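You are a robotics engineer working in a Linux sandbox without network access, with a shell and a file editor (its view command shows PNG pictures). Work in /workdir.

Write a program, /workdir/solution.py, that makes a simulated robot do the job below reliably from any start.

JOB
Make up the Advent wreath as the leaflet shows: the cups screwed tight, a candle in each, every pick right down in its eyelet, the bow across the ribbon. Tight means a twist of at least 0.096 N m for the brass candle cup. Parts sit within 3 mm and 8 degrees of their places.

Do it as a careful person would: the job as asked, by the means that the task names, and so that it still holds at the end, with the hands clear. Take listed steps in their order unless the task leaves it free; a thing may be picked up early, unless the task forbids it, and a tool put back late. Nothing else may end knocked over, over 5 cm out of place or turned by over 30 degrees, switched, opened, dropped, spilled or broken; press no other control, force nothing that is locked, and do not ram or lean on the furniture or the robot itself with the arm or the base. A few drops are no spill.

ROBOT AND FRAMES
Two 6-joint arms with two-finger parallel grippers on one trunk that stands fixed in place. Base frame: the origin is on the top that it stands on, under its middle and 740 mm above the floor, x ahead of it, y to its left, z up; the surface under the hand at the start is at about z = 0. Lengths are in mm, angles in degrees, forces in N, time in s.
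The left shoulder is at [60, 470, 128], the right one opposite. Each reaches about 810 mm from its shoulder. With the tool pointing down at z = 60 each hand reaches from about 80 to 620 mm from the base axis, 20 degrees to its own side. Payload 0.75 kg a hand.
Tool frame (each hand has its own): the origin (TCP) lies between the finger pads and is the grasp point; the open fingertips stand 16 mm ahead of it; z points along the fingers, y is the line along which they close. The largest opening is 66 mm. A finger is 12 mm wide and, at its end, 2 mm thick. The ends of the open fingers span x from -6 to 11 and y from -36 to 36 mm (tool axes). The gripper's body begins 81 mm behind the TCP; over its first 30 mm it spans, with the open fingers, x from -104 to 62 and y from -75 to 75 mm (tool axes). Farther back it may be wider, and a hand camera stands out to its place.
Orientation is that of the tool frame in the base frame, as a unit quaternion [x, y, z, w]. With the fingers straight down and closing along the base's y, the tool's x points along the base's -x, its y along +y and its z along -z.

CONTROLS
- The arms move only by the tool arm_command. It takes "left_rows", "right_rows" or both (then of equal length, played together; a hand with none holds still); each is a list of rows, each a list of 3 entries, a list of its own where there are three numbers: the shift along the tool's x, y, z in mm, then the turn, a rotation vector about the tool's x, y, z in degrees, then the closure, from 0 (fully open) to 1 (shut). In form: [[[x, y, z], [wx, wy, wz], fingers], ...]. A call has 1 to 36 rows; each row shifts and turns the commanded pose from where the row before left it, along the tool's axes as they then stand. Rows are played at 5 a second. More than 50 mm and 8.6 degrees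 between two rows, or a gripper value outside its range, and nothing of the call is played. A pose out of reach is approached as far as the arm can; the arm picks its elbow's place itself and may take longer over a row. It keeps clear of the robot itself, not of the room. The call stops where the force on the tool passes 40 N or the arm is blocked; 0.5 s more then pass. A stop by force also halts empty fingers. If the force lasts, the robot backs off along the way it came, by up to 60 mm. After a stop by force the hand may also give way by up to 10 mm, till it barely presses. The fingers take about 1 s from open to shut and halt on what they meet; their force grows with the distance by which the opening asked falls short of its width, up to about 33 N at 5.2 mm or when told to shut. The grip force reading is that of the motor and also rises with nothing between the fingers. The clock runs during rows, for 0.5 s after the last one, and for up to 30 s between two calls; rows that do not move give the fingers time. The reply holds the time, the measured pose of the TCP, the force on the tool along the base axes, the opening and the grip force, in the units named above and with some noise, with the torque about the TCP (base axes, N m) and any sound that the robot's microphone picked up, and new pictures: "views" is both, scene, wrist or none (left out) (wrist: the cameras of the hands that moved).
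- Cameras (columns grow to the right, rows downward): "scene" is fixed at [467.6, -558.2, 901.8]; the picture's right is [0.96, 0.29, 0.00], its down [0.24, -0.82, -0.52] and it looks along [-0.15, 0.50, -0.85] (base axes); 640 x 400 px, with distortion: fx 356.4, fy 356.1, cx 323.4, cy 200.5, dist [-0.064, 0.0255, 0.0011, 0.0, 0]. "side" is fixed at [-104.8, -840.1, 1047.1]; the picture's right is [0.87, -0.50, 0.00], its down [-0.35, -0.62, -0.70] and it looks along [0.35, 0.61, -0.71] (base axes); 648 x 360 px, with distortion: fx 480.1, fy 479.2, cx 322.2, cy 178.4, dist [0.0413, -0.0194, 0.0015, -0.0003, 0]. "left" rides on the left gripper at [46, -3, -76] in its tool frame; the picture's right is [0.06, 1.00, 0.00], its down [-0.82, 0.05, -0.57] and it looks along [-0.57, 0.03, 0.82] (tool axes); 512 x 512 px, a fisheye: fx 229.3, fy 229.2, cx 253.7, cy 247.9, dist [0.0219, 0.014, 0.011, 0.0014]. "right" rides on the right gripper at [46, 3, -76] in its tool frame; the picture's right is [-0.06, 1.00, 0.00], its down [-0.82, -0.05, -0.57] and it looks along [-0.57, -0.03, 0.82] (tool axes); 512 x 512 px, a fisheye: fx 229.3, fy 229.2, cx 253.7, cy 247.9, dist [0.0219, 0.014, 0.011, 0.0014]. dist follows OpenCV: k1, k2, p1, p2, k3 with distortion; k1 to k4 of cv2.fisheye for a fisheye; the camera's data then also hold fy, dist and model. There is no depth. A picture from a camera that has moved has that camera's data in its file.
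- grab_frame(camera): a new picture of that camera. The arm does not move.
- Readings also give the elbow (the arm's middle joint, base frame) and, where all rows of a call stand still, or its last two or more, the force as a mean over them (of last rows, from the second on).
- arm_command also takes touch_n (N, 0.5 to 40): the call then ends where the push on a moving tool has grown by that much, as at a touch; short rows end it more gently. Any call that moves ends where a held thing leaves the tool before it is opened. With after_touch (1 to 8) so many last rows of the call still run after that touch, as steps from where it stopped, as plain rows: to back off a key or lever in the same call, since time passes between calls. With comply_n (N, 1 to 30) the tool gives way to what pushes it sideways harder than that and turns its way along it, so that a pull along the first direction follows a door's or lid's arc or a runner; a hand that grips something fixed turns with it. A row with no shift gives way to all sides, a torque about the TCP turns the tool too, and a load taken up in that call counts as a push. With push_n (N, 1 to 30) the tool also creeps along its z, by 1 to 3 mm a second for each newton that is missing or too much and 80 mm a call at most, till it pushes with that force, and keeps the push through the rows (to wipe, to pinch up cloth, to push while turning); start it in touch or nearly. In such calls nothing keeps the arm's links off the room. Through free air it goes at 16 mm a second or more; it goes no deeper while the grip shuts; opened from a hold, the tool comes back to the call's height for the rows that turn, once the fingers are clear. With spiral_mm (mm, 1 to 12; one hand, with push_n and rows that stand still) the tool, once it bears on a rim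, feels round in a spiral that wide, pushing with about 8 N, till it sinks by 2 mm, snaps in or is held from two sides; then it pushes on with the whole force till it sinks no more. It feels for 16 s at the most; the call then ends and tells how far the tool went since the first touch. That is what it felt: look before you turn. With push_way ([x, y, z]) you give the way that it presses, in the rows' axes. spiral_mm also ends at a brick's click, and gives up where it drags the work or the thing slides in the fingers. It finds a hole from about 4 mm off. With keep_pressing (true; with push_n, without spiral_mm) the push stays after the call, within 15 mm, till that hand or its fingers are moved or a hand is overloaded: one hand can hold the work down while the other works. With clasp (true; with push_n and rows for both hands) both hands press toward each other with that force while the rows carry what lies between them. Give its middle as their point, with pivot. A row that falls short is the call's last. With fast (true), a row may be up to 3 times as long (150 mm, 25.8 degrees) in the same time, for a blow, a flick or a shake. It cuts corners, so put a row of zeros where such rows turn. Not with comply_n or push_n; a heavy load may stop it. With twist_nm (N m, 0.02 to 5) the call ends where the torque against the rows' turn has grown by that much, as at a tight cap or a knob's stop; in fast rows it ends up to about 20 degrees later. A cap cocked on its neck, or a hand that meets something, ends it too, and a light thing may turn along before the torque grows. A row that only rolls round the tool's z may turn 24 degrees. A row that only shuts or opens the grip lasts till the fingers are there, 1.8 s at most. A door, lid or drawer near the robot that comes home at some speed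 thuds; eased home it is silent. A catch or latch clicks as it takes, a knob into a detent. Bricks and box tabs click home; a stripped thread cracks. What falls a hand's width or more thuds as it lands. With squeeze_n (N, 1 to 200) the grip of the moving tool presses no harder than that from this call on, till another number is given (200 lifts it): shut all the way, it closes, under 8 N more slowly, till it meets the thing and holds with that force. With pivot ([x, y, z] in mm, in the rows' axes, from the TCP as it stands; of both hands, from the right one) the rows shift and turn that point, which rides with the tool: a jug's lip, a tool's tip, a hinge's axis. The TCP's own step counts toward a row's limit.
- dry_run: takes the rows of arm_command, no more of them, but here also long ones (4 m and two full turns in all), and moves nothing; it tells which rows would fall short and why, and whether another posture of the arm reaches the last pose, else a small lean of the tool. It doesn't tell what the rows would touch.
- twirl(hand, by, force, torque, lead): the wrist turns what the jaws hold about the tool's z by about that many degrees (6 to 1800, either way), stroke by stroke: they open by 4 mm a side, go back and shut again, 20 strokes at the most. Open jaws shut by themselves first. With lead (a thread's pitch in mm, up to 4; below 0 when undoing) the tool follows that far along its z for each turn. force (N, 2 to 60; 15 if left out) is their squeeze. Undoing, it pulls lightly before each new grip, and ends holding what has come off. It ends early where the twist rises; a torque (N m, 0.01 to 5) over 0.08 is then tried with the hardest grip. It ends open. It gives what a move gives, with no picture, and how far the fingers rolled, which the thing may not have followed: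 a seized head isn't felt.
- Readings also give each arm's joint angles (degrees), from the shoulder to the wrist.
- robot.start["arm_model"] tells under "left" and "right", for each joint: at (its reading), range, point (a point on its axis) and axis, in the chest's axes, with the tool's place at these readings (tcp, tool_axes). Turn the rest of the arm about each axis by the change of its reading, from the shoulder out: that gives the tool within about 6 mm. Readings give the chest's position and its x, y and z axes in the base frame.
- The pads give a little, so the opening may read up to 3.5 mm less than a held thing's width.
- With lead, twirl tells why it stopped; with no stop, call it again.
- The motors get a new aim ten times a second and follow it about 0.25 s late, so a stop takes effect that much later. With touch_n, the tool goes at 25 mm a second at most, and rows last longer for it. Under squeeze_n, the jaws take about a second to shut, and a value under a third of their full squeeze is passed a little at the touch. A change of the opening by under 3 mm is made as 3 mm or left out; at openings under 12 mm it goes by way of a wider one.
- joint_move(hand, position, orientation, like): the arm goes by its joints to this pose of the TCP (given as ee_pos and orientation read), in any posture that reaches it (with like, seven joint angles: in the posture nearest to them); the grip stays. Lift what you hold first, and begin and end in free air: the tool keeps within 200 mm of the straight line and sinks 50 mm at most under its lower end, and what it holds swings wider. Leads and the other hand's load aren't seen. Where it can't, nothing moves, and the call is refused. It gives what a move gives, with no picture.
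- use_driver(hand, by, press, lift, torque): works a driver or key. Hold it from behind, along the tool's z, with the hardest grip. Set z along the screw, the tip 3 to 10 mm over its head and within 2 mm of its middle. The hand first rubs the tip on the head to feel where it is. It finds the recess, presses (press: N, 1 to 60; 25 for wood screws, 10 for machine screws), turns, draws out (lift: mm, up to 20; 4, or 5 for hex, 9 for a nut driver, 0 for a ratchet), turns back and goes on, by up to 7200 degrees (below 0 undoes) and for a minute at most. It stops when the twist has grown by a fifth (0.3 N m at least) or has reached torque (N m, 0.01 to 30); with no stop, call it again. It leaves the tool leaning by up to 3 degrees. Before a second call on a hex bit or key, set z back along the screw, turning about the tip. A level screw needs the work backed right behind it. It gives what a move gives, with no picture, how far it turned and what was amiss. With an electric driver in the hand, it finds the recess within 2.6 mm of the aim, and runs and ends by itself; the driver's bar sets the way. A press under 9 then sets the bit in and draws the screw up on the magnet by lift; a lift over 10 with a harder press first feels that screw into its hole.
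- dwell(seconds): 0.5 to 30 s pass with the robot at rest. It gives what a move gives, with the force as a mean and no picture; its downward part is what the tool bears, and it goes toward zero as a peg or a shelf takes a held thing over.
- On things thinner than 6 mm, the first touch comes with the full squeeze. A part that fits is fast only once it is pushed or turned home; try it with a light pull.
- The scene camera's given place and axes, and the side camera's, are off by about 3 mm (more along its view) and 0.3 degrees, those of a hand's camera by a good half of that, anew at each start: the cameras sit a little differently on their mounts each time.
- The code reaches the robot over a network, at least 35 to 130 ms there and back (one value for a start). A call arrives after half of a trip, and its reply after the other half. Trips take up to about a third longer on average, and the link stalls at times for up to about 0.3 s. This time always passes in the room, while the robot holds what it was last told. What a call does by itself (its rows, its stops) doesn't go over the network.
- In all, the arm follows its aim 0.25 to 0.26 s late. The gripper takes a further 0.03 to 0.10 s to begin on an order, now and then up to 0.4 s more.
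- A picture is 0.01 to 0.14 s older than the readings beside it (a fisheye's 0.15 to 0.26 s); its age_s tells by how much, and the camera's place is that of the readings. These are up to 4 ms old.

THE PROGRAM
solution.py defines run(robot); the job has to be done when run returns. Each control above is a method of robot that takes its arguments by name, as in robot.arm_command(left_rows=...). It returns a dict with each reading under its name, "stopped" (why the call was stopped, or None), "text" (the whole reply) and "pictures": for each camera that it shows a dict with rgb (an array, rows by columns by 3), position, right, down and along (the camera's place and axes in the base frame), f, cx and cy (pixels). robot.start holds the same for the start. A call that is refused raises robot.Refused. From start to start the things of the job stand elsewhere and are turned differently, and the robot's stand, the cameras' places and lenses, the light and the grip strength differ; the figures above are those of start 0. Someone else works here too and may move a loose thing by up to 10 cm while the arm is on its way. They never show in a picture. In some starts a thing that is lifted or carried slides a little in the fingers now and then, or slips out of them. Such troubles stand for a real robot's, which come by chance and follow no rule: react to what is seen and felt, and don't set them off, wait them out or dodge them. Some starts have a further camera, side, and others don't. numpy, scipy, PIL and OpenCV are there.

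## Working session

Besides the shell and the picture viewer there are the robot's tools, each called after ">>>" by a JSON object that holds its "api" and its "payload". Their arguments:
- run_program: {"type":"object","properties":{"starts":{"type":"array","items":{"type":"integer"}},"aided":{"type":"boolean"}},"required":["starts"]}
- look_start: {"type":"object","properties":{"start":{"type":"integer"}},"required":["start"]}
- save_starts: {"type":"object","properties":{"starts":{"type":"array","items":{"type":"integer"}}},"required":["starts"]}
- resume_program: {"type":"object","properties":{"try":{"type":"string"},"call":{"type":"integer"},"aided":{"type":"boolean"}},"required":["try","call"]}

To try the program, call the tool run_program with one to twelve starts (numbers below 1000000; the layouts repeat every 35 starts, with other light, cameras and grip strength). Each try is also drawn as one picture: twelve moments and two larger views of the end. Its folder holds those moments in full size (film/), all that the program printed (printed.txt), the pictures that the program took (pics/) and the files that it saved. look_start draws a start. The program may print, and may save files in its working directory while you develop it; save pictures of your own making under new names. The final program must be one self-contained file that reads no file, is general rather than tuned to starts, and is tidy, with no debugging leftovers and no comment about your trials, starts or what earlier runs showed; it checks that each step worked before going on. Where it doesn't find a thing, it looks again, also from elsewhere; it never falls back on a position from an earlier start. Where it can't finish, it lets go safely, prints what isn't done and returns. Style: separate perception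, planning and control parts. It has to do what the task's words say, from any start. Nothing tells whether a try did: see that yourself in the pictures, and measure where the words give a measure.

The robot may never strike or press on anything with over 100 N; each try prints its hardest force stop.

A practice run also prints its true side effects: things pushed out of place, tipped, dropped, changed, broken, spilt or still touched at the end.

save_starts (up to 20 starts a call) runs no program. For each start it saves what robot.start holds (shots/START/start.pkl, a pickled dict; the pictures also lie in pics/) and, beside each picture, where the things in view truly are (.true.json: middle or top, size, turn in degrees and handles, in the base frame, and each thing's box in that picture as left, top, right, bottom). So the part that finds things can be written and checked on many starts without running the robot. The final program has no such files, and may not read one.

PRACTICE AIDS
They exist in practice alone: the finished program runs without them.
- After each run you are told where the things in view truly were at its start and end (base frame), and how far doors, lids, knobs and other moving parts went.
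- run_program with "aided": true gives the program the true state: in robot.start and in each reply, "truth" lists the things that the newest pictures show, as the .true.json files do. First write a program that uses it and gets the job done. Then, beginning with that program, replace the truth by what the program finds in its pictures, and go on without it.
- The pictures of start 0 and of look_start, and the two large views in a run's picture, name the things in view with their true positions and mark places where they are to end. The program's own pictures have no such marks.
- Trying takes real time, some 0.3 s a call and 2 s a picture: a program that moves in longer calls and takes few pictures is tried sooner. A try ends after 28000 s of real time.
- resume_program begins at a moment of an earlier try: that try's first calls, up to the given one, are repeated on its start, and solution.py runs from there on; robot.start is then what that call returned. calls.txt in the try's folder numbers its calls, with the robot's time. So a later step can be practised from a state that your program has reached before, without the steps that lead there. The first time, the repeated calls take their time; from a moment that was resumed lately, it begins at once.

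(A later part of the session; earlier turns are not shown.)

View /workdir/runs/002_start1/pics/000_scene.png

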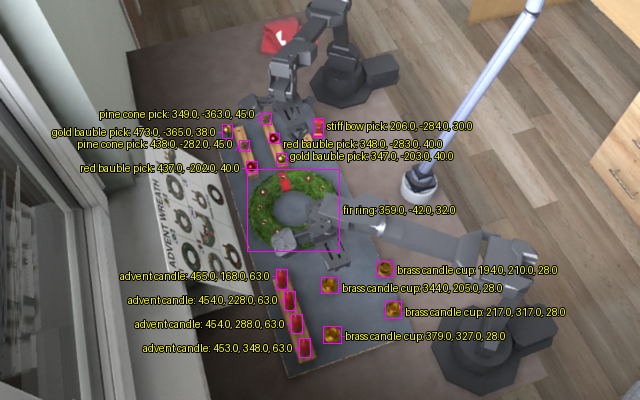

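```bash
cd /workdir; cat > tab.py <<'E'
import json,glob,pickle
for s in range(35):
    th={}
    for f in sorted(glob.glob(f'shots/{s}/pics/*.true.json')):
        for t in json.load(open(f))['things']:
            th[(t['name'],tuple(t['centre']))]=t
    d=pickle.load(open(f'shots/{s}/start.pkl','rb'))
    print('START',s,list(d['pictures']), d['pictures']['scene']['position'], d['pictures']['scene']['rgb'].shape, d['left_ee_pos'], d['right_ee_pos'])
    names=sorted(set(k[0] for k in th))
    for n in names:
        print('  ',n, ' | '.join('%d %d %d y%d%s'%(*t['centre'],t['yaw'],(' T%d'%t['tilt'] if t['tilt'] else '')) for k,t in th.items() if k[0]==n))
E
python3 tab.py
```

```text
START 0 ['scene', 'right', 'left', 'side'] [ 467.6 -558.2  901.8] (400, 640, 3) [336.5, 104.6, 228.6] [321.7, -142.8, 229.5]
   advent candle 470 110 63 y-94 | 474 170 63 y-94 | 478 230 63 y-94 | 481 290 63 y-94
   brass candle cup 377 136 28 y-94 | 408 198 28 y-17 | 306 149 28 y-2 | 203 306 20 y167 T63
   fir ring 376 -64 32 y-94
   gold bauble pick 418 -418 40 y-94 | 338 -252 40 y-94
   pine cone pick 423 -338 45 y-94 | 299 -398 43 y-85
   red bauble pick 453 -272 38 y-33 | 333 -332 40 y-94
   stiff bow pick 164 -303 18 y3
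START 1 ['scene', 'right', 'left', 'side'] [ 523.3  677.5 1203.4] (400, 640, 3) [356.3, 218.3, 231.0] [331.0, -121.2, 254.7]
   advent candle 455 168 63 y-90 | 454 228 63 y-90 | 454 288 63 y-90 | 453 348 63 y-90
   brass candle cup 344 205 28 y148 | 379 327 28 y170 | 194 210 28 y54 | 217 317 28 y124
   fir ring 359 -42 32 y1
   gold bauble pick 473 -365 38 y-100 | 347 -203 40 y-90
   pine cone pick 438 -282 45 y-90 | 349 -363 45 y-90
   red bauble pick 437 -202 40 y-90 | 348 -283 40 y-90
   stiff bow pick 206 -284 30 y68
START 2 ['scene', 'right', 'left', 'side'] [ -916.  -1310.5  1468.4] (400, 640, 3) [330.8, 122.8, 262.6] [354.3, -219.6, 231.2]
   advent candle 463 96 63 y-91 | 465 156 63 y-91 | 466 216 63 y-91 | 467 276 63 y-91
   brass candle cup 407 109 28 y-155 | 404 217 28 y114 | 229 124 28 y-128 | 223 270 28 y85
   fir ring 364 -86 32 y84
   gold bauble pick 587 -433 11 y123 T70 | 346 -272 40 y-91
   pine cone pick 434 -354 45 y-91 | 343 -432 45 y-91
   red bauble pick 436 -274 40 y-91 | 345 -352 40 y-91
   stiff bow pick 174 -286 18 y63
START 3 ['scene', 'right', 'left', 'side'] [ 483.7 -485.7  907.1] (400, 640, 3) [306.1, 177.1, 252.3] [330.3, -120.8, 228.9]
   advent candle 429 166 63 y-89 | 428 226 63 y-89 | 426 286 63 y-89 | 425 346 63 y-89
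   brass candle cup 367 196 28 y-93 | 367 307 28 y-84 | 255 197 28 y73 | 174 318 28 y-136
   fir ring 350 -16 32 y-89
   gold bauble pick 420 -365 40 y-89 | 326 -206 40 y-89
   pine cone pick 418 -285 45 y-89 | 369 -337 43 y-119
   red bauble pick 416 -205 40 y-89 | 328 -286 40 y-89
   stiff bow pick 198 -299 30 y100
START 4 ['scene', 'right', 'left', 'side'] [-116.3 -896.3  893.5] (400, 640, 3) [307.4, 175.4, 229.8] [347.4, -51.1, 227.6]
   advent candle 436 198 63 y-90 | 435 258 63 y-90 | 435 318 63 y-90 | 435 378 63 y-90
   brass candle cup 355 207 28 y-9 | 388 358 28 y84 | 262 255 28 y-109 | 210 331 28 y64
   fir ring 353 18 32 y-90
   gold bauble pick 417 -332 40 y-90 | 303 -163 38 y-145
   pine cone pick 417 -252 45 y-90 | 365 -314 43 y-64
   red bauble pick 416 -172 40 y-90 | 306 -254 39 y119 T4
   stiff bow pick 162 -216 18 y-107
START 5 ['scene', 'right', 'left', 'side'] [ 596.8 1082.   841.4] (400, 640, 3) [295.8, 195.6, 269.7] [282.1, -53.9, 276.0]
   advent candle 448 209 63 y-85 | 443 268 63 y-85 | 437 328 63 y-85 | 432 388 63 y-85
   brass candle cup 323 199 28 y26 | 314 320 28 y106 | 220 247 28 y94 | 230 424 17 y-1 T7
   fir ring 382 22 32 y-85
   gold bauble pick 476 -321 40 y-85 | 372 -170 40 y-85
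   pine cone pick 468 -241 45 y-85 | 419 -302 43 y11
   red bauble pick 461 -162 40 y-85 | 379 -250 40 y-85
   stiff bow pick 238 -264 24 y10 T54
START 6 ['scene', 'right', 'left', 'side'] [ -346.8 -1037.4  1270.5] (400, 640, 3) [313.8, 163.9, 261.3] [323.7, -137.5, 228.9]
   advent candle 466 149 63 y-90 | 467 209 63 y-90 | 467 269 63 y-90 | 468 329 63 y-90
   brass candle cup 381 158 28 y-87 | 393 298 28 y128 | 251 202 28 y57 | 264 322 28 y133
   fir ring 382 -31 32 y-90
   gold bauble pick 443 -381 40 y-90 | 354 -220 40 y-90
   pine cone pick 474 -283 43 y99 | 386 -388 43 y135
   red bauble pick 444 -221 40 y-90 | 353 -300 40 y-90
   stiff bow pick 184 -263 14 y91 T95
START 7 ['scene', 'right', 'left', 'side'] [ 571.4 -519.7  904.3] (400, 640, 3) [344.3, 76.9, 228.4] [301.6, -184.0, 268.4]
   advent candle 468 96 63 y-91 | 469 156 63 y-91 | 470 216 63 y-91 | 471 276 63 y-91
   brass candle cup 392 93 28 y63 | 344 223 28 y-126 | 308 116 28 y-47 | 214 272 28 y178
   fir ring 382 -82 32 y-91
   gold bauble pick 460 -420 39 y-150 T3 | 352 -272 40 y-91
   pine cone pick 441 -353 45 y-91 | 375 -412 43 y-148
   red bauble pick 442 -273 40 y-91 | 351 -352 40 y-91
   stiff bow pick 184 -344 18 y152
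START 8 ['scene', 'right', 'left', 'side'] [-269.   559.3  645.8] (400, 640, 3) [336.7, 248.3, 255.0] [333.8, -111.2, 228.7]
   advent candle 430 176 63 y-92 | 432 236 63 y-92 | 433 296 63 y-92 | 435 356 63 y-92
   brass candle cup 351 195 28 y163 | 338 283 28 y-92 | 139 214 16 y144 | 172 382 28 y133
   fir ring 342 -2 32 y-92
   gold bauble pick 396 -354 40 y-92 | 289 -184 39 y179 T7
   pine cone pick 398 -274 45 y-92 | 352 -347 26 y94 T68
   red bauble pick 400 -194 40 y-92 | 308 -271 40 y-92
   stiff bow pick 128 -220 18 y-136
START 9 ['scene', 'right', 'left', 'side'] [ 451.5 -781.6  641.4] (400, 640, 3) [336.5, 107.8, 261.4] [321.3, -142.9, 229.1]
   advent candle 458 131 63 y-89 | 456 191 63 y-89 | 455 251 63 y-89 | 453 311 63 y-89
   brass candle cup 387 157 28 y25 | 345 288 28 y132 | 260 152 28 y-69 | 264 271 28 y-89
   fir ring 380 -51 32 y-89
   gold bauble pick 451 -399 40 y-89 | 357 -241 40 y-89
   pine cone pick 449 -319 45 y-89 | 361 -401 45 y-89
   red bauble pick 469 -261 39 y18 T7 | 359 -321 40 y-89
   stiff bow pick 198 -322 19 y6 T90
START 10 ['scene', 'right', 'left', 'side'] [433.1 547.4 894.7] (400, 640, 3) [313.8, 163.7, 257.5] [342.6, -76.4, 228.4]
   advent candle 448 197 63 y-86 | 444 257 63 y-86 | 439 317 63 y-86 | 435 377 63 y-86
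   brass candle cup 352 211 28 y-86 | 378 344 28 y-65 | 214 262 28 y168 | 174 346 28 y37
   fir ring 378 12 32 y-86
   gold bauble pick 429 -346 38 y8 | 365 -179 40 y-86
   pine cone pick 460 -253 45 y-86 | 376 -339 45 y-86
   red bauble pick 455 -173 40 y-86 | 371 -259 40 y-86
   stiff bow pick 222 -252 30 y-179
START 11 ['scene', 'right', 'left', 'side'] [454.2 776.1 623.9] (400, 640, 3) [331.5, 120.0, 229.5] [314.9, -158.4, 252.5]
   advent candle 465 140 63 y-88 | 463 200 63 y-88 | 462 260 63 y-88 | 460 320 63 y-88
   brass candle cup 308 126 28 y161 | 310 280 28 y46 | 241 211 28 y14 | 267 369 17 y34 T7
   fir ring 388 -43 32 y-88
   gold bauble pick 483 -367 39 y33 T5 | 367 -234 40 y-88
   pine cone pick 460 -311 45 y-88 | 372 -394 45 y-88
   red bauble pick 457 -231 40 y-88 | 370 -314 40 y-88
   stiff bow pick 274 -297 32 y-38
START 12 ['scene', 'right', 'left', 'side'] [ 564.7  751.7 1112.7] (400, 640, 3) [341.8, 90.3, 256.9] [362.1, -206.6, 230.1]
   advent candle 476 110 63 y-91 | 477 170 63 y-91 | 478 230 63 y-91 | 479 290 63 y-91
   brass candle cup 357 139 28 y170 | 379 250 28 y94 | 186 182 16 y-124 | 251 305 28 y-160
   fir ring 390 -69 32 y-91
   gold bauble pick 469 -432 38 y-63 | 359 -258 40 y-91
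   pine cone pick 475 -330 43 y-153 | 386 -414 43 y108
   red bauble pick 451 -234 38 y59 | 358 -338 40 y-91
   stiff bow pick 262 -278 30 y30
START 13 ['scene', 'right', 'left', 'side'] [687.2 614.4 708.4] (400, 640, 3) [301.4, 186.9, 278.2] [327.3, -128.3, 228.7]
   advent candle 450 183 63 y-88 | 449 243 63 y-88 | 447 303 63 y-88 | 445 363 63 y-88
   brass candle cup 355 200 28 y-88 | 328 291 28 y119 | 153 268 16 y148 | 208 365 28 y-174
   fir ring 373 0 32 y-88
   gold bauble pick 447 -347 40 y-88 | 352 -190 40 y-88
   pine cone pick 444 -267 45 y-88 | 392 -331 43 y-120
   red bauble pick 442 -187 40 y-88 | 355 -270 40 y-88
   stiff bow pick 207 -294 30 y147
START 14 ['scene', 'right', 'left', 'side'] [646.7 536.5 805. ] (400, 640, 3) [313.1, 164.0, 230.4] [334.4, -108.0, 230.4]
   advent candle 442 195 63 y-91 | 443 255 63 y-91 | 444 315 63 y-91 | 445 375 63 y-91
   brass candle cup 380 190 28 y45 | 335 346 28 y4 | 278 234 28 y-11 | 251 334 28 y74
   fir ring 351 -7 32 y-179
   gold bauble pick 403 -358 38 y-46 | 326 -174 40 y-91
   pine cone pick 415 -255 45 y-91 | 293 -313 43 y0
   red bauble pick 451 -202 38 y-3 | 325 -254 40 y-91
   stiff bow pick 109 -267 18 y-94 T180
START 15 ['scene', 'right', 'left', 'side'] [ -89.2 -703.4 1114.6] (400, 640, 3) [295.0, 195.8, 286.8] [280.4, -60.0, 262.1]
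   advent candle 426 205 63 y-86 | 422 265 63 y-86 | 418 325 63 y-86 | 414 385 63 y-86
   brass candle cup 330 218 28 y-86 | 346 335 28 y-121 | 182 249 28 y163 | 212 379 28 y64
   fir ring 290 33 32 y0
   gold bauble pick 420 -323 38 y-75 | 342 -172 40 y-86
   pine cone pick 468 -239 43 y59 | 354 -331 45 y-86
   red bauble pick 432 -165 40 y-86 | 348 -252 40 y-86
   stiff bow pick 170 -263 18 y-113
START 16 ['scene', 'right', 'left', 'side'] [656.2 470.7 849.1] (400, 640, 3) [326.8, 134.5, 230.0] [324.2, -137.7, 229.6]
   advent candle 451 159 63 y-91 | 451 219 63 y-91 | 452 279 63 y-91 | 453 339 63 y-91
   brass candle cup 356 180 28 y-91 | 332 316 28 y-65 | 196 230 28 y81 | 255 345 28 y-124
   fir ring 366 -20 32 y-91
   gold bauble pick 407 -403 38 y96 | 315 -221 38 y-133
   pine cone pick 426 -290 45 y-91 | 335 -369 45 y-91
   red bauble pick 427 -210 40 y-91 | 295 -318 38 y-107
   stiff bow pick 233 -332 30 y56
START 17 ['scene', 'right', 'left', 'side'] [-309.2  450.2  672.7] (400, 640, 3) [324.3, 140.3, 262.0] [325.2, -134.4, 229.6]
   advent candle 378 178 63 y-84 | 371 237 63 y-84 | 364 297 63 y-84 | 357 356 63 y-84
   brass candle cup 322 201 28 y118 | 287 321 28 y41 | 164 212 28 y142 | 73 279 16 y-100
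   fir ring 316 -10 32 y-84
   gold bauble pick 426 -374 38 y-108 | 282 -183 38 y130
   pine cone pick 408 -272 45 y-84 | 328 -361 45 y-84
   red bauble pick 399 -192 40 y-84 | 319 -282 40 y-84
   stiff bow pick 136 -243 18 y-145
START 18 ['scene', 'right', 'left', 'side'] [-288.5 -838.8  961.8] (400, 640, 3) [267.2, 110.6, 282.8] [324.7, -135.1, 228.9]
   advent candle 435 123 63 y-87 | 432 183 63 y-87 | 430 243 63 y-87 | 427 303 63 y-87
   brass candle cup 332 131 28 y-31 | 374 267 28 y-120 | 205 172 28 y84 | 231 319 28 y96
   fir ring 360 -60 32 y-87
   gold bauble pick 408 -427 38 y156 | 341 -251 40 y-87
   pine cone pick 562 -361 14 y60 T88 | 348 -411 45 y-87
   red bauble pick 461 -247 38 y-150 | 345 -331 40 y-87
   stiff bow pick 183 -336 18 y-78
START 19 ['scene', 'right', 'left', 'side'] [497.2 723.9 678.7] (400, 640, 3) [305.8, 177.9, 292.4] [344.3, -68.3, 228.0]
   advent candle 445 201 63 y-90 | 445 261 63 y-90 | 444 321 63 y-90 | 443 381 63 y-90
   brass candle cup 298 195 28 y-120 | 385 277 28 y-39 | 202 241 28 y-17 | 212 320 28 y112
   fir ring 364 20 32 y-90
   gold bauble pick 429 -329 40 y-90 | 338 -170 40 y-90
   pine cone pick 429 -249 45 y-90 | 320 -305 44 y54 T2
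   red bauble pick 460 -178 38 y-64 | 339 -250 40 y-90
   stiff bow pick 263 -231 32 y175 T2
START 20 ['scene', 'right', 'left', 'side'] [527.7 468.3 875.1] (400, 640, 3) [333.0, 117.1, 229.3] [312.8, -162.8, 261.1]
   advent candle 464 118 63 y-89 | 463 178 63 y-89 | 462 238 63 y-89 | 460 298 63 y-89
   brass candle cup 355 115 28 y9 | 407 272 28 y45 | 300 178 28 y176 | 224 308 28 y2
   fir ring 385 -64 32 y-89
   gold bauble pick 454 -412 40 y-89 | 361 -254 40 y-89
   pine cone pick 453 -332 45 y-89 | 364 -414 45 y-89
   red bauble pick 451 -252 40 y-89 | 363 -334 40 y-89
   stiff bow pick 191 -354 18 y-171
START 21 ['scene', 'right', 'left', 'side'] [726.6 692.9 656. ] (400, 640, 3) [293.1, 198.6, 265.4] [339.0, -92.4, 229.1]
   advent candle 452 184 63 y-91 | 453 244 63 y-91 | 454 304 63 y-91 | 455 364 63 y-91
   brass candle cup 338 189 28 y-108 | 309 332 28 y109 | 217 217 28 y-178 | 247 426 19 y-76 T55
   fir ring 367 5 32 y-91
   gold bauble pick 402 -340 38 y-69 | 337 -185 40 y-91
   pine cone pick 426 -266 45 y-91 | 298 -320 43 y-165
   red bauble pick 427 -186 40 y-91 | 336 -265 40 y-91
   stiff bow pick 180 -230 18 y-175 T14
START 22 ['scene', 'right', 'left', 'side'] [517.4 760.2 628.9] (400, 640, 3) [303.5, 181.9, 254.5] [274.5, -85.2, 267.8]
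   advent candle 442 180 63 y-89 | 441 240 63 y-89 | 440 300 63 y-89 | 440 360 63 y-89
   brass candle cup 347 198 28 y-89 | 380 284 28 y112 | 253 211 28 y152 | 191 380 28 y-162
   fir ring 362 -1 32 y-89
   gold bauble pick 408 -374 38 y64 | 338 -192 40 y-89
   pine cone pick 429 -270 45 y-89 | 321 -360 44 y-50 T2
   red bauble pick 428 -190 40 y-89 | 304 -243 38 y-174
   stiff bow pick 250 -161 30 y170 T180
START 23 ['scene', 'right', 'left', 'side'] [-408.5 1002.2 1265.7] (400, 640, 3) [312.8, 165.6, 229.9] [333.3, -111.2, 228.9]
   advent candle 453 135 63 y-92 | 455 195 63 y-92 | 457 255 63 y-92 | 459 315 63 y-92
   brass candle cup 330 174 28 y122 | 352 257 28 y58 | 172 194 20 y-139 T32 | 245 341 28 y-133
   fir ring 364 -42 32 y-92
   gold bauble pick 439 -395 38 y-14 | 330 -231 40 y-92
   pine cone pick 453 -284 43 y137 | 286 -404 43 y-133
   red bauble pick 434 -213 39 y137 T5 | 327 -311 40 y-92
   stiff bow pick 187 -268 20 y19 T90
START 24 ['scene', 'right', 'left', 'side'] [ 465.  -496.5  908.3] (400, 640, 3) [322.3, 144.0, 229.4] [341.0, -83.9, 228.5]
   advent candle 430 169 63 y-91 | 431 229 63 y-91 | 432 289 63 y-91 | 433 349 63 y-91
   brass candle cup 355 182 28 y144 | 335 325 28 y-87 | 149 212 20 y63 T34 | 201 305 28 y-102
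   fir ring 344 -10 32 y-91
   gold bauble pick 383 -380 39 y-144 T4 | 314 -199 40 y-91
   pine cone pick 402 -281 45 y-91 | 286 -339 43 y166
   red bauble pick 425 -208 39 y32 T7 | 312 -279 40 y-91
   stiff bow pick 163 -239 30 y142
START 25 ['scene', 'right', 'left', 'side'] [627.  669.7 621.7] (400, 640, 3) [329.4, 126.9, 229.6] [273.9, -88.0, 274.8]
   advent candle 457 160 63 y-85 | 451 220 63 y-85 | 446 279 63 y-85 | 441 339 63 y-85
   brass candle cup 313 187 28 y-52 | 315 272 28 y105 | 154 159 16 y68 | 251 317 28 y-173
   fir ring 390 -27 32 y-85
   gold bauble pick 486 -391 39 y112 T7 | 380 -219 40 y-85
   pine cone pick 477 -290 45 y-85 | 395 -378 45 y-85
   red bauble pick 470 -211 40 y-85 | 388 -298 40 y-85
   stiff bow pick 310 -365 30 y-45
START 26 ['scene', 'right', 'left', 'side'] [-392.5 -981.4 1312.7] (400, 640, 3) [319.2, 152.9, 283.3] [332.3, -114.2, 228.7]
   advent candle 443 150 63 y-89 | 442 210 63 y-89 | 441 270 63 y-89 | 439 330 63 y-89
   brass candle cup 392 169 28 y160 | 365 289 28 y165 | 262 231 28 y170 | 162 260 17 y-38 T7
   fir ring 364 -32 32 y-89
   gold bauble pick 434 -381 40 y-89 | 341 -223 40 y-89
   pine cone pick 461 -273 43 y159 | 371 -399 43 y-89
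   red bauble pick 431 -221 40 y-89 | 322 -299 39 y-157 T5
   stiff bow pick 207 -265 30 y-104
START 27 ['scene', 'right', 'left', 'side'] [-159.7 -657.5  655.1] (400, 640, 3) [315.8, 157.6, 230.6] [334.7, -106.6, 229.1]
   advent candle 378 164 63 y-85 | 373 223 63 y-85 | 368 283 63 y-85 | 363 343 63 y-85
   brass candle cup 282 176 28 y-85 | 260 241 28 y88 | 133 173 28 y62 | 162 347 28 y-72
   fir ring 285 -16 32 y-3
   gold bauble pick 426 -355 38 y-132 | 274 -209 38 y73
   pine cone pick 396 -286 45 y-85 | 313 -374 45 y-85
   red bauble pick 389 -207 40 y-85 | 306 -294 40 y-85
   stiff bow pick 178 -270 30 y44
START 28 ['scene', 'right', 'left', 'side'] [-242.9 -787.5 1047.9] (400, 640, 3) [274.9, 89.0, 275.2] [311.3, -166.1, 229.9]
   advent candle 399 131 63 y-86 | 395 191 63 y-86 | 390 250 63 y-86 | 386 310 63 y-86
   brass candle cup 303 144 28 y-86 | 292 256 28 y-55 | 113 159 17 y-120 T5 | 123 298 28 y145
   fir ring 329 -55 32 y-86
   gold bauble pick 381 -404 38 y-163 | 316 -246 40 y-86
   pine cone pick 412 -320 45 y-86 | 328 -406 45 y-86
   red bauble pick 406 -240 40 y-86 | 322 -326 40 y-86
   stiff bow pick 157 -303 18 y-95
START 29 ['scene', 'right', 'left', 'side'] [598.9 923.1 921.7] (400, 640, 3) [308.1, 173.2, 229.9] [338.6, -92.0, 228.4]
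   advent candle 447 158 63 y-85 | 442 218 63 y-85 | 437 278 63 y-85 | 432 338 63 y-85
   brass candle cup 298 137 28 y-119 | 323 311 28 y165 | 153 176 16 y96 | 238 333 28 y153
   fir ring 379 -28 32 y-85
   gold bauble pick 433 -379 38 y-106 | 367 -219 40 y-85
   pine cone pick 463 -292 45 y-85 | 380 -379 45 y-85
   red bauble pick 457 -212 40 y-85 | 373 -299 40 y-85
   stiff bow pick 284 -332 30 y-172
START 30 ['scene', 'right', 'left', 'side'] [620.8 374.5 915.6] (400, 640, 3) [326.9, 133.0, 229.4] [319.7, -146.1, 229.1]
   advent candle 450 122 63 y-89 | 449 182 63 y-89 | 448 242 63 y-89 | 447 302 63 y-89
   brass candle cup 354 141 28 y-89 | 380 216 28 y-155 | 198 170 28 y-113 | 254 311 28 y56
   fir ring 370 -59 32 y-89
   gold bauble pick 437 -433 38 y-57 | 301 -236 38 y118
   pine cone pick 437 -328 45 y-89 | 348 -409 45 y-89
   red bauble pick 436 -248 40 y-89 | 347 -329 40 y-89
   stiff bow pick 166 -343 18 y-161
START 31 ['scene', 'right', 'left', 'side'] [ -549.9 -1057.3  1155.9] (400, 640, 3) [320.6, 148.9, 275.4] [329.7, -122.9, 228.7]
   advent candle 464 159 63 y-91 | 465 219 63 y-91 | 466 279 63 y-91 | 467 339 63 y-91
   brass candle cup 332 167 28 y88 | 340 283 28 y-32 | 257 183 28 y48 | 208 348 28 y15
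   fir ring 377 -19 32 y-91
   gold bauble pick 454 -398 38 y177 | 318 -189 38 y-131
   pine cone pick 434 -290 45 y-91 | 342 -368 45 y-91
   red bauble pick 436 -210 40 y-91 | 344 -288 40 y-91
   stiff bow pick 196 -242 30 y-31
START 32 ['scene', 'right', 'left', 'side'] [685.5 605.9 662.5] (400, 640, 3) [333.5, 116.1, 229.2] [331.3, -118.8, 228.1]
   advent candle 432 155 63 y-90 | 432 215 63 y-90 | 432 275 63 y-90 | 432 335 63 y-90
   brass candle cup 363 145 28 y-92 | 351 237 28 y24 | 131 183 19 y-34 T108 | 179 280 28 y-70
   fir ring 348 -25 32 y-90
   gold bauble pick 430 -393 39 y-119 T4 | 321 -215 40 y-90
   pine cone pick 410 -295 45 y-90 | 320 -375 45 y-90
   red bauble pick 411 -215 40 y-90 | 320 -295 40 y-90
   stiff bow pick 221 -236 28 y-45 T34
START 33 ['scene', 'right', 'left', 'side'] [630.1 647.  715.1] (400, 640, 3) [287.1, 208.6, 302.6] [347.2, -50.7, 229.0]
   advent candle 427 197 63 y-88 | 425 257 63 y-88 | 423 317 63 y-88 | 421 377 63 y-88
   brass candle cup 345 188 28 y-93 | 313 276 28 y85 | 147 206 17 y-130 T7 | 216 396 28 y108
   fir ring 278 0 32 y-180
   gold bauble pick 383 -348 38 y-2 | 327 -176 40 y-88
   pine cone pick 419 -253 45 y-88 | 332 -335 45 y-88
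   red bauble pick 417 -173 40 y-88 | 329 -255 40 y-88
   stiff bow pick 234 -290 28 y-111 T34
START 34 ['scene', 'right', 'left', 'side'] [716.1 589.8 616.9] (400, 640, 3) [324.5, 138.2, 229.5] [328.9, -124.0, 229.2]
   advent candle 462 116 63 y-93 | 465 176 63 y-93 | 469 236 63 y-93 | 472 296 63 y-93
   brass candle cup 400 129 28 y-69 | 355 208 28 y-14 | 255 174 28 y-147 | 209 281 28 y-137
   fir ring 369 -59 32 y-93
   gold bauble pick 413 -412 40 y-93 | 332 -247 40 y-93
   pine cone pick 417 -332 45 y-93 | 358 -384 43 y-153
   red bauble pick 445 -276 38 y114 | 327 -327 40 y-93
   stiff bow pick 238 -323 32 y178 T5
```

View /workdir/v/a.png

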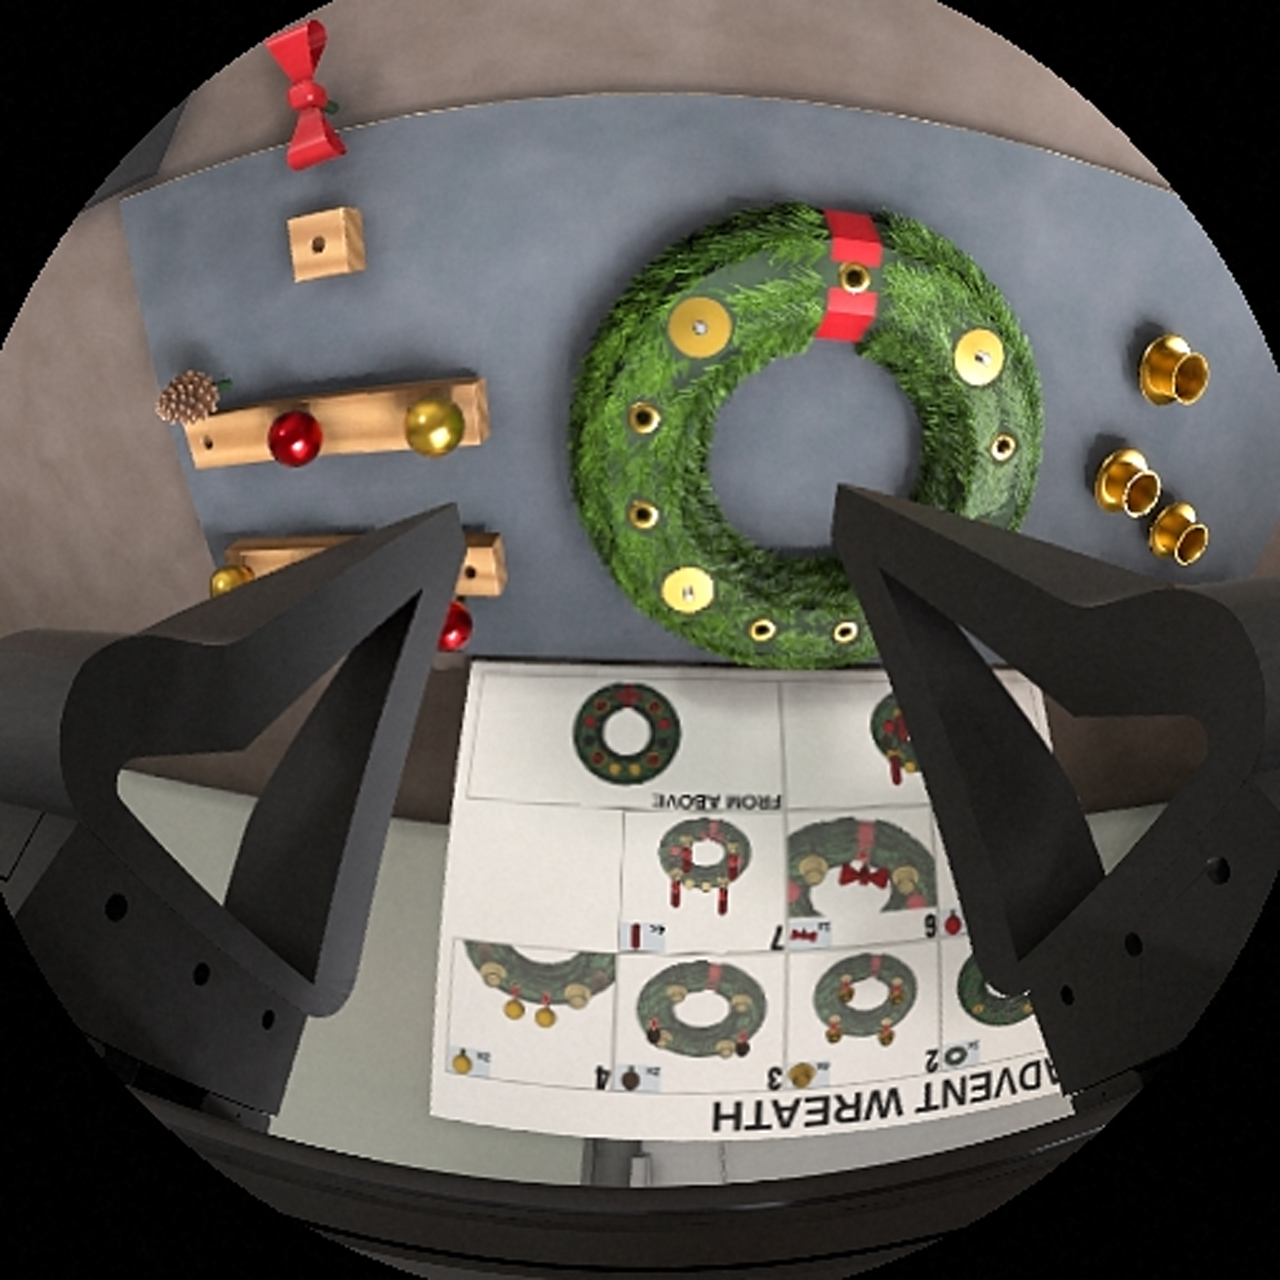

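View /workdir/v/b.png

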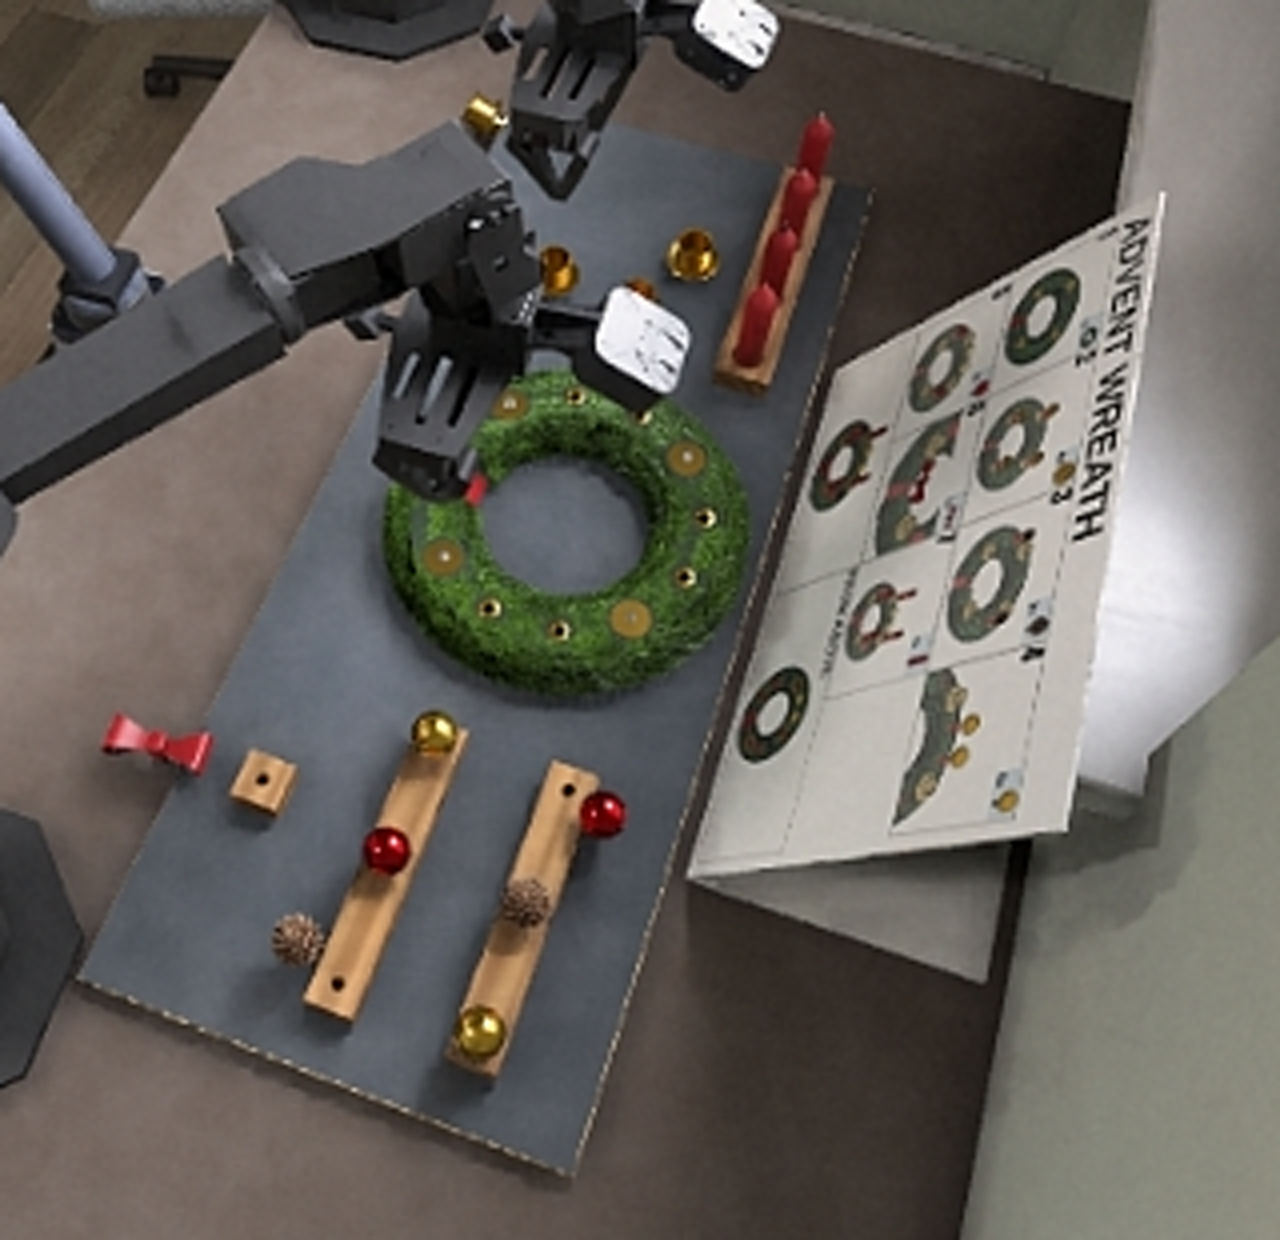

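```bash
cd /workdir; cat > mont.py <<'E'
import sys,cv2,numpy as np
def mont(ims,cols,out=None):
    h=max(i.shape[0] for i in ims); w=max(i.shape[1] for i in ims)
    rows=(len(ims)+cols-1)//cols
    M=np.zeros((rows*h,cols*w,3),np.uint8)
    for k,i in enumerate(ims):
        if i.ndim==2: i=cv2.cvtColor(i,cv2.COLOR_GRAY2BGR)
        M[(k//cols)*h:(k//cols)*h+i.shape[0],(k%cols)*w:(k%cols)*w+i.shape[1]]=i
    if out: cv2.imwrite(out,M)
    return M
def lab(im,t):
    im=im.copy(); cv2.putText(im,str(t),(5,20),0,0.7,(0,0,0),4); cv2.putText(im,str(t),(5,20),0,0.7,(0,255,255),2); return im
E
python3 -c "
from mont import *
mont([lab(cv2.imread(f'shots/{s}/pics/000_right.png')[::-1,::-1].copy(),s) for s in range(1,13)],4,'v/a.png')
mont([lab(cv2.imread(f'shots/{s}/pics/000_scene.png'),s) for s in range(1,13)],3,'v/b.png')
"
```

```text
(no output)
```

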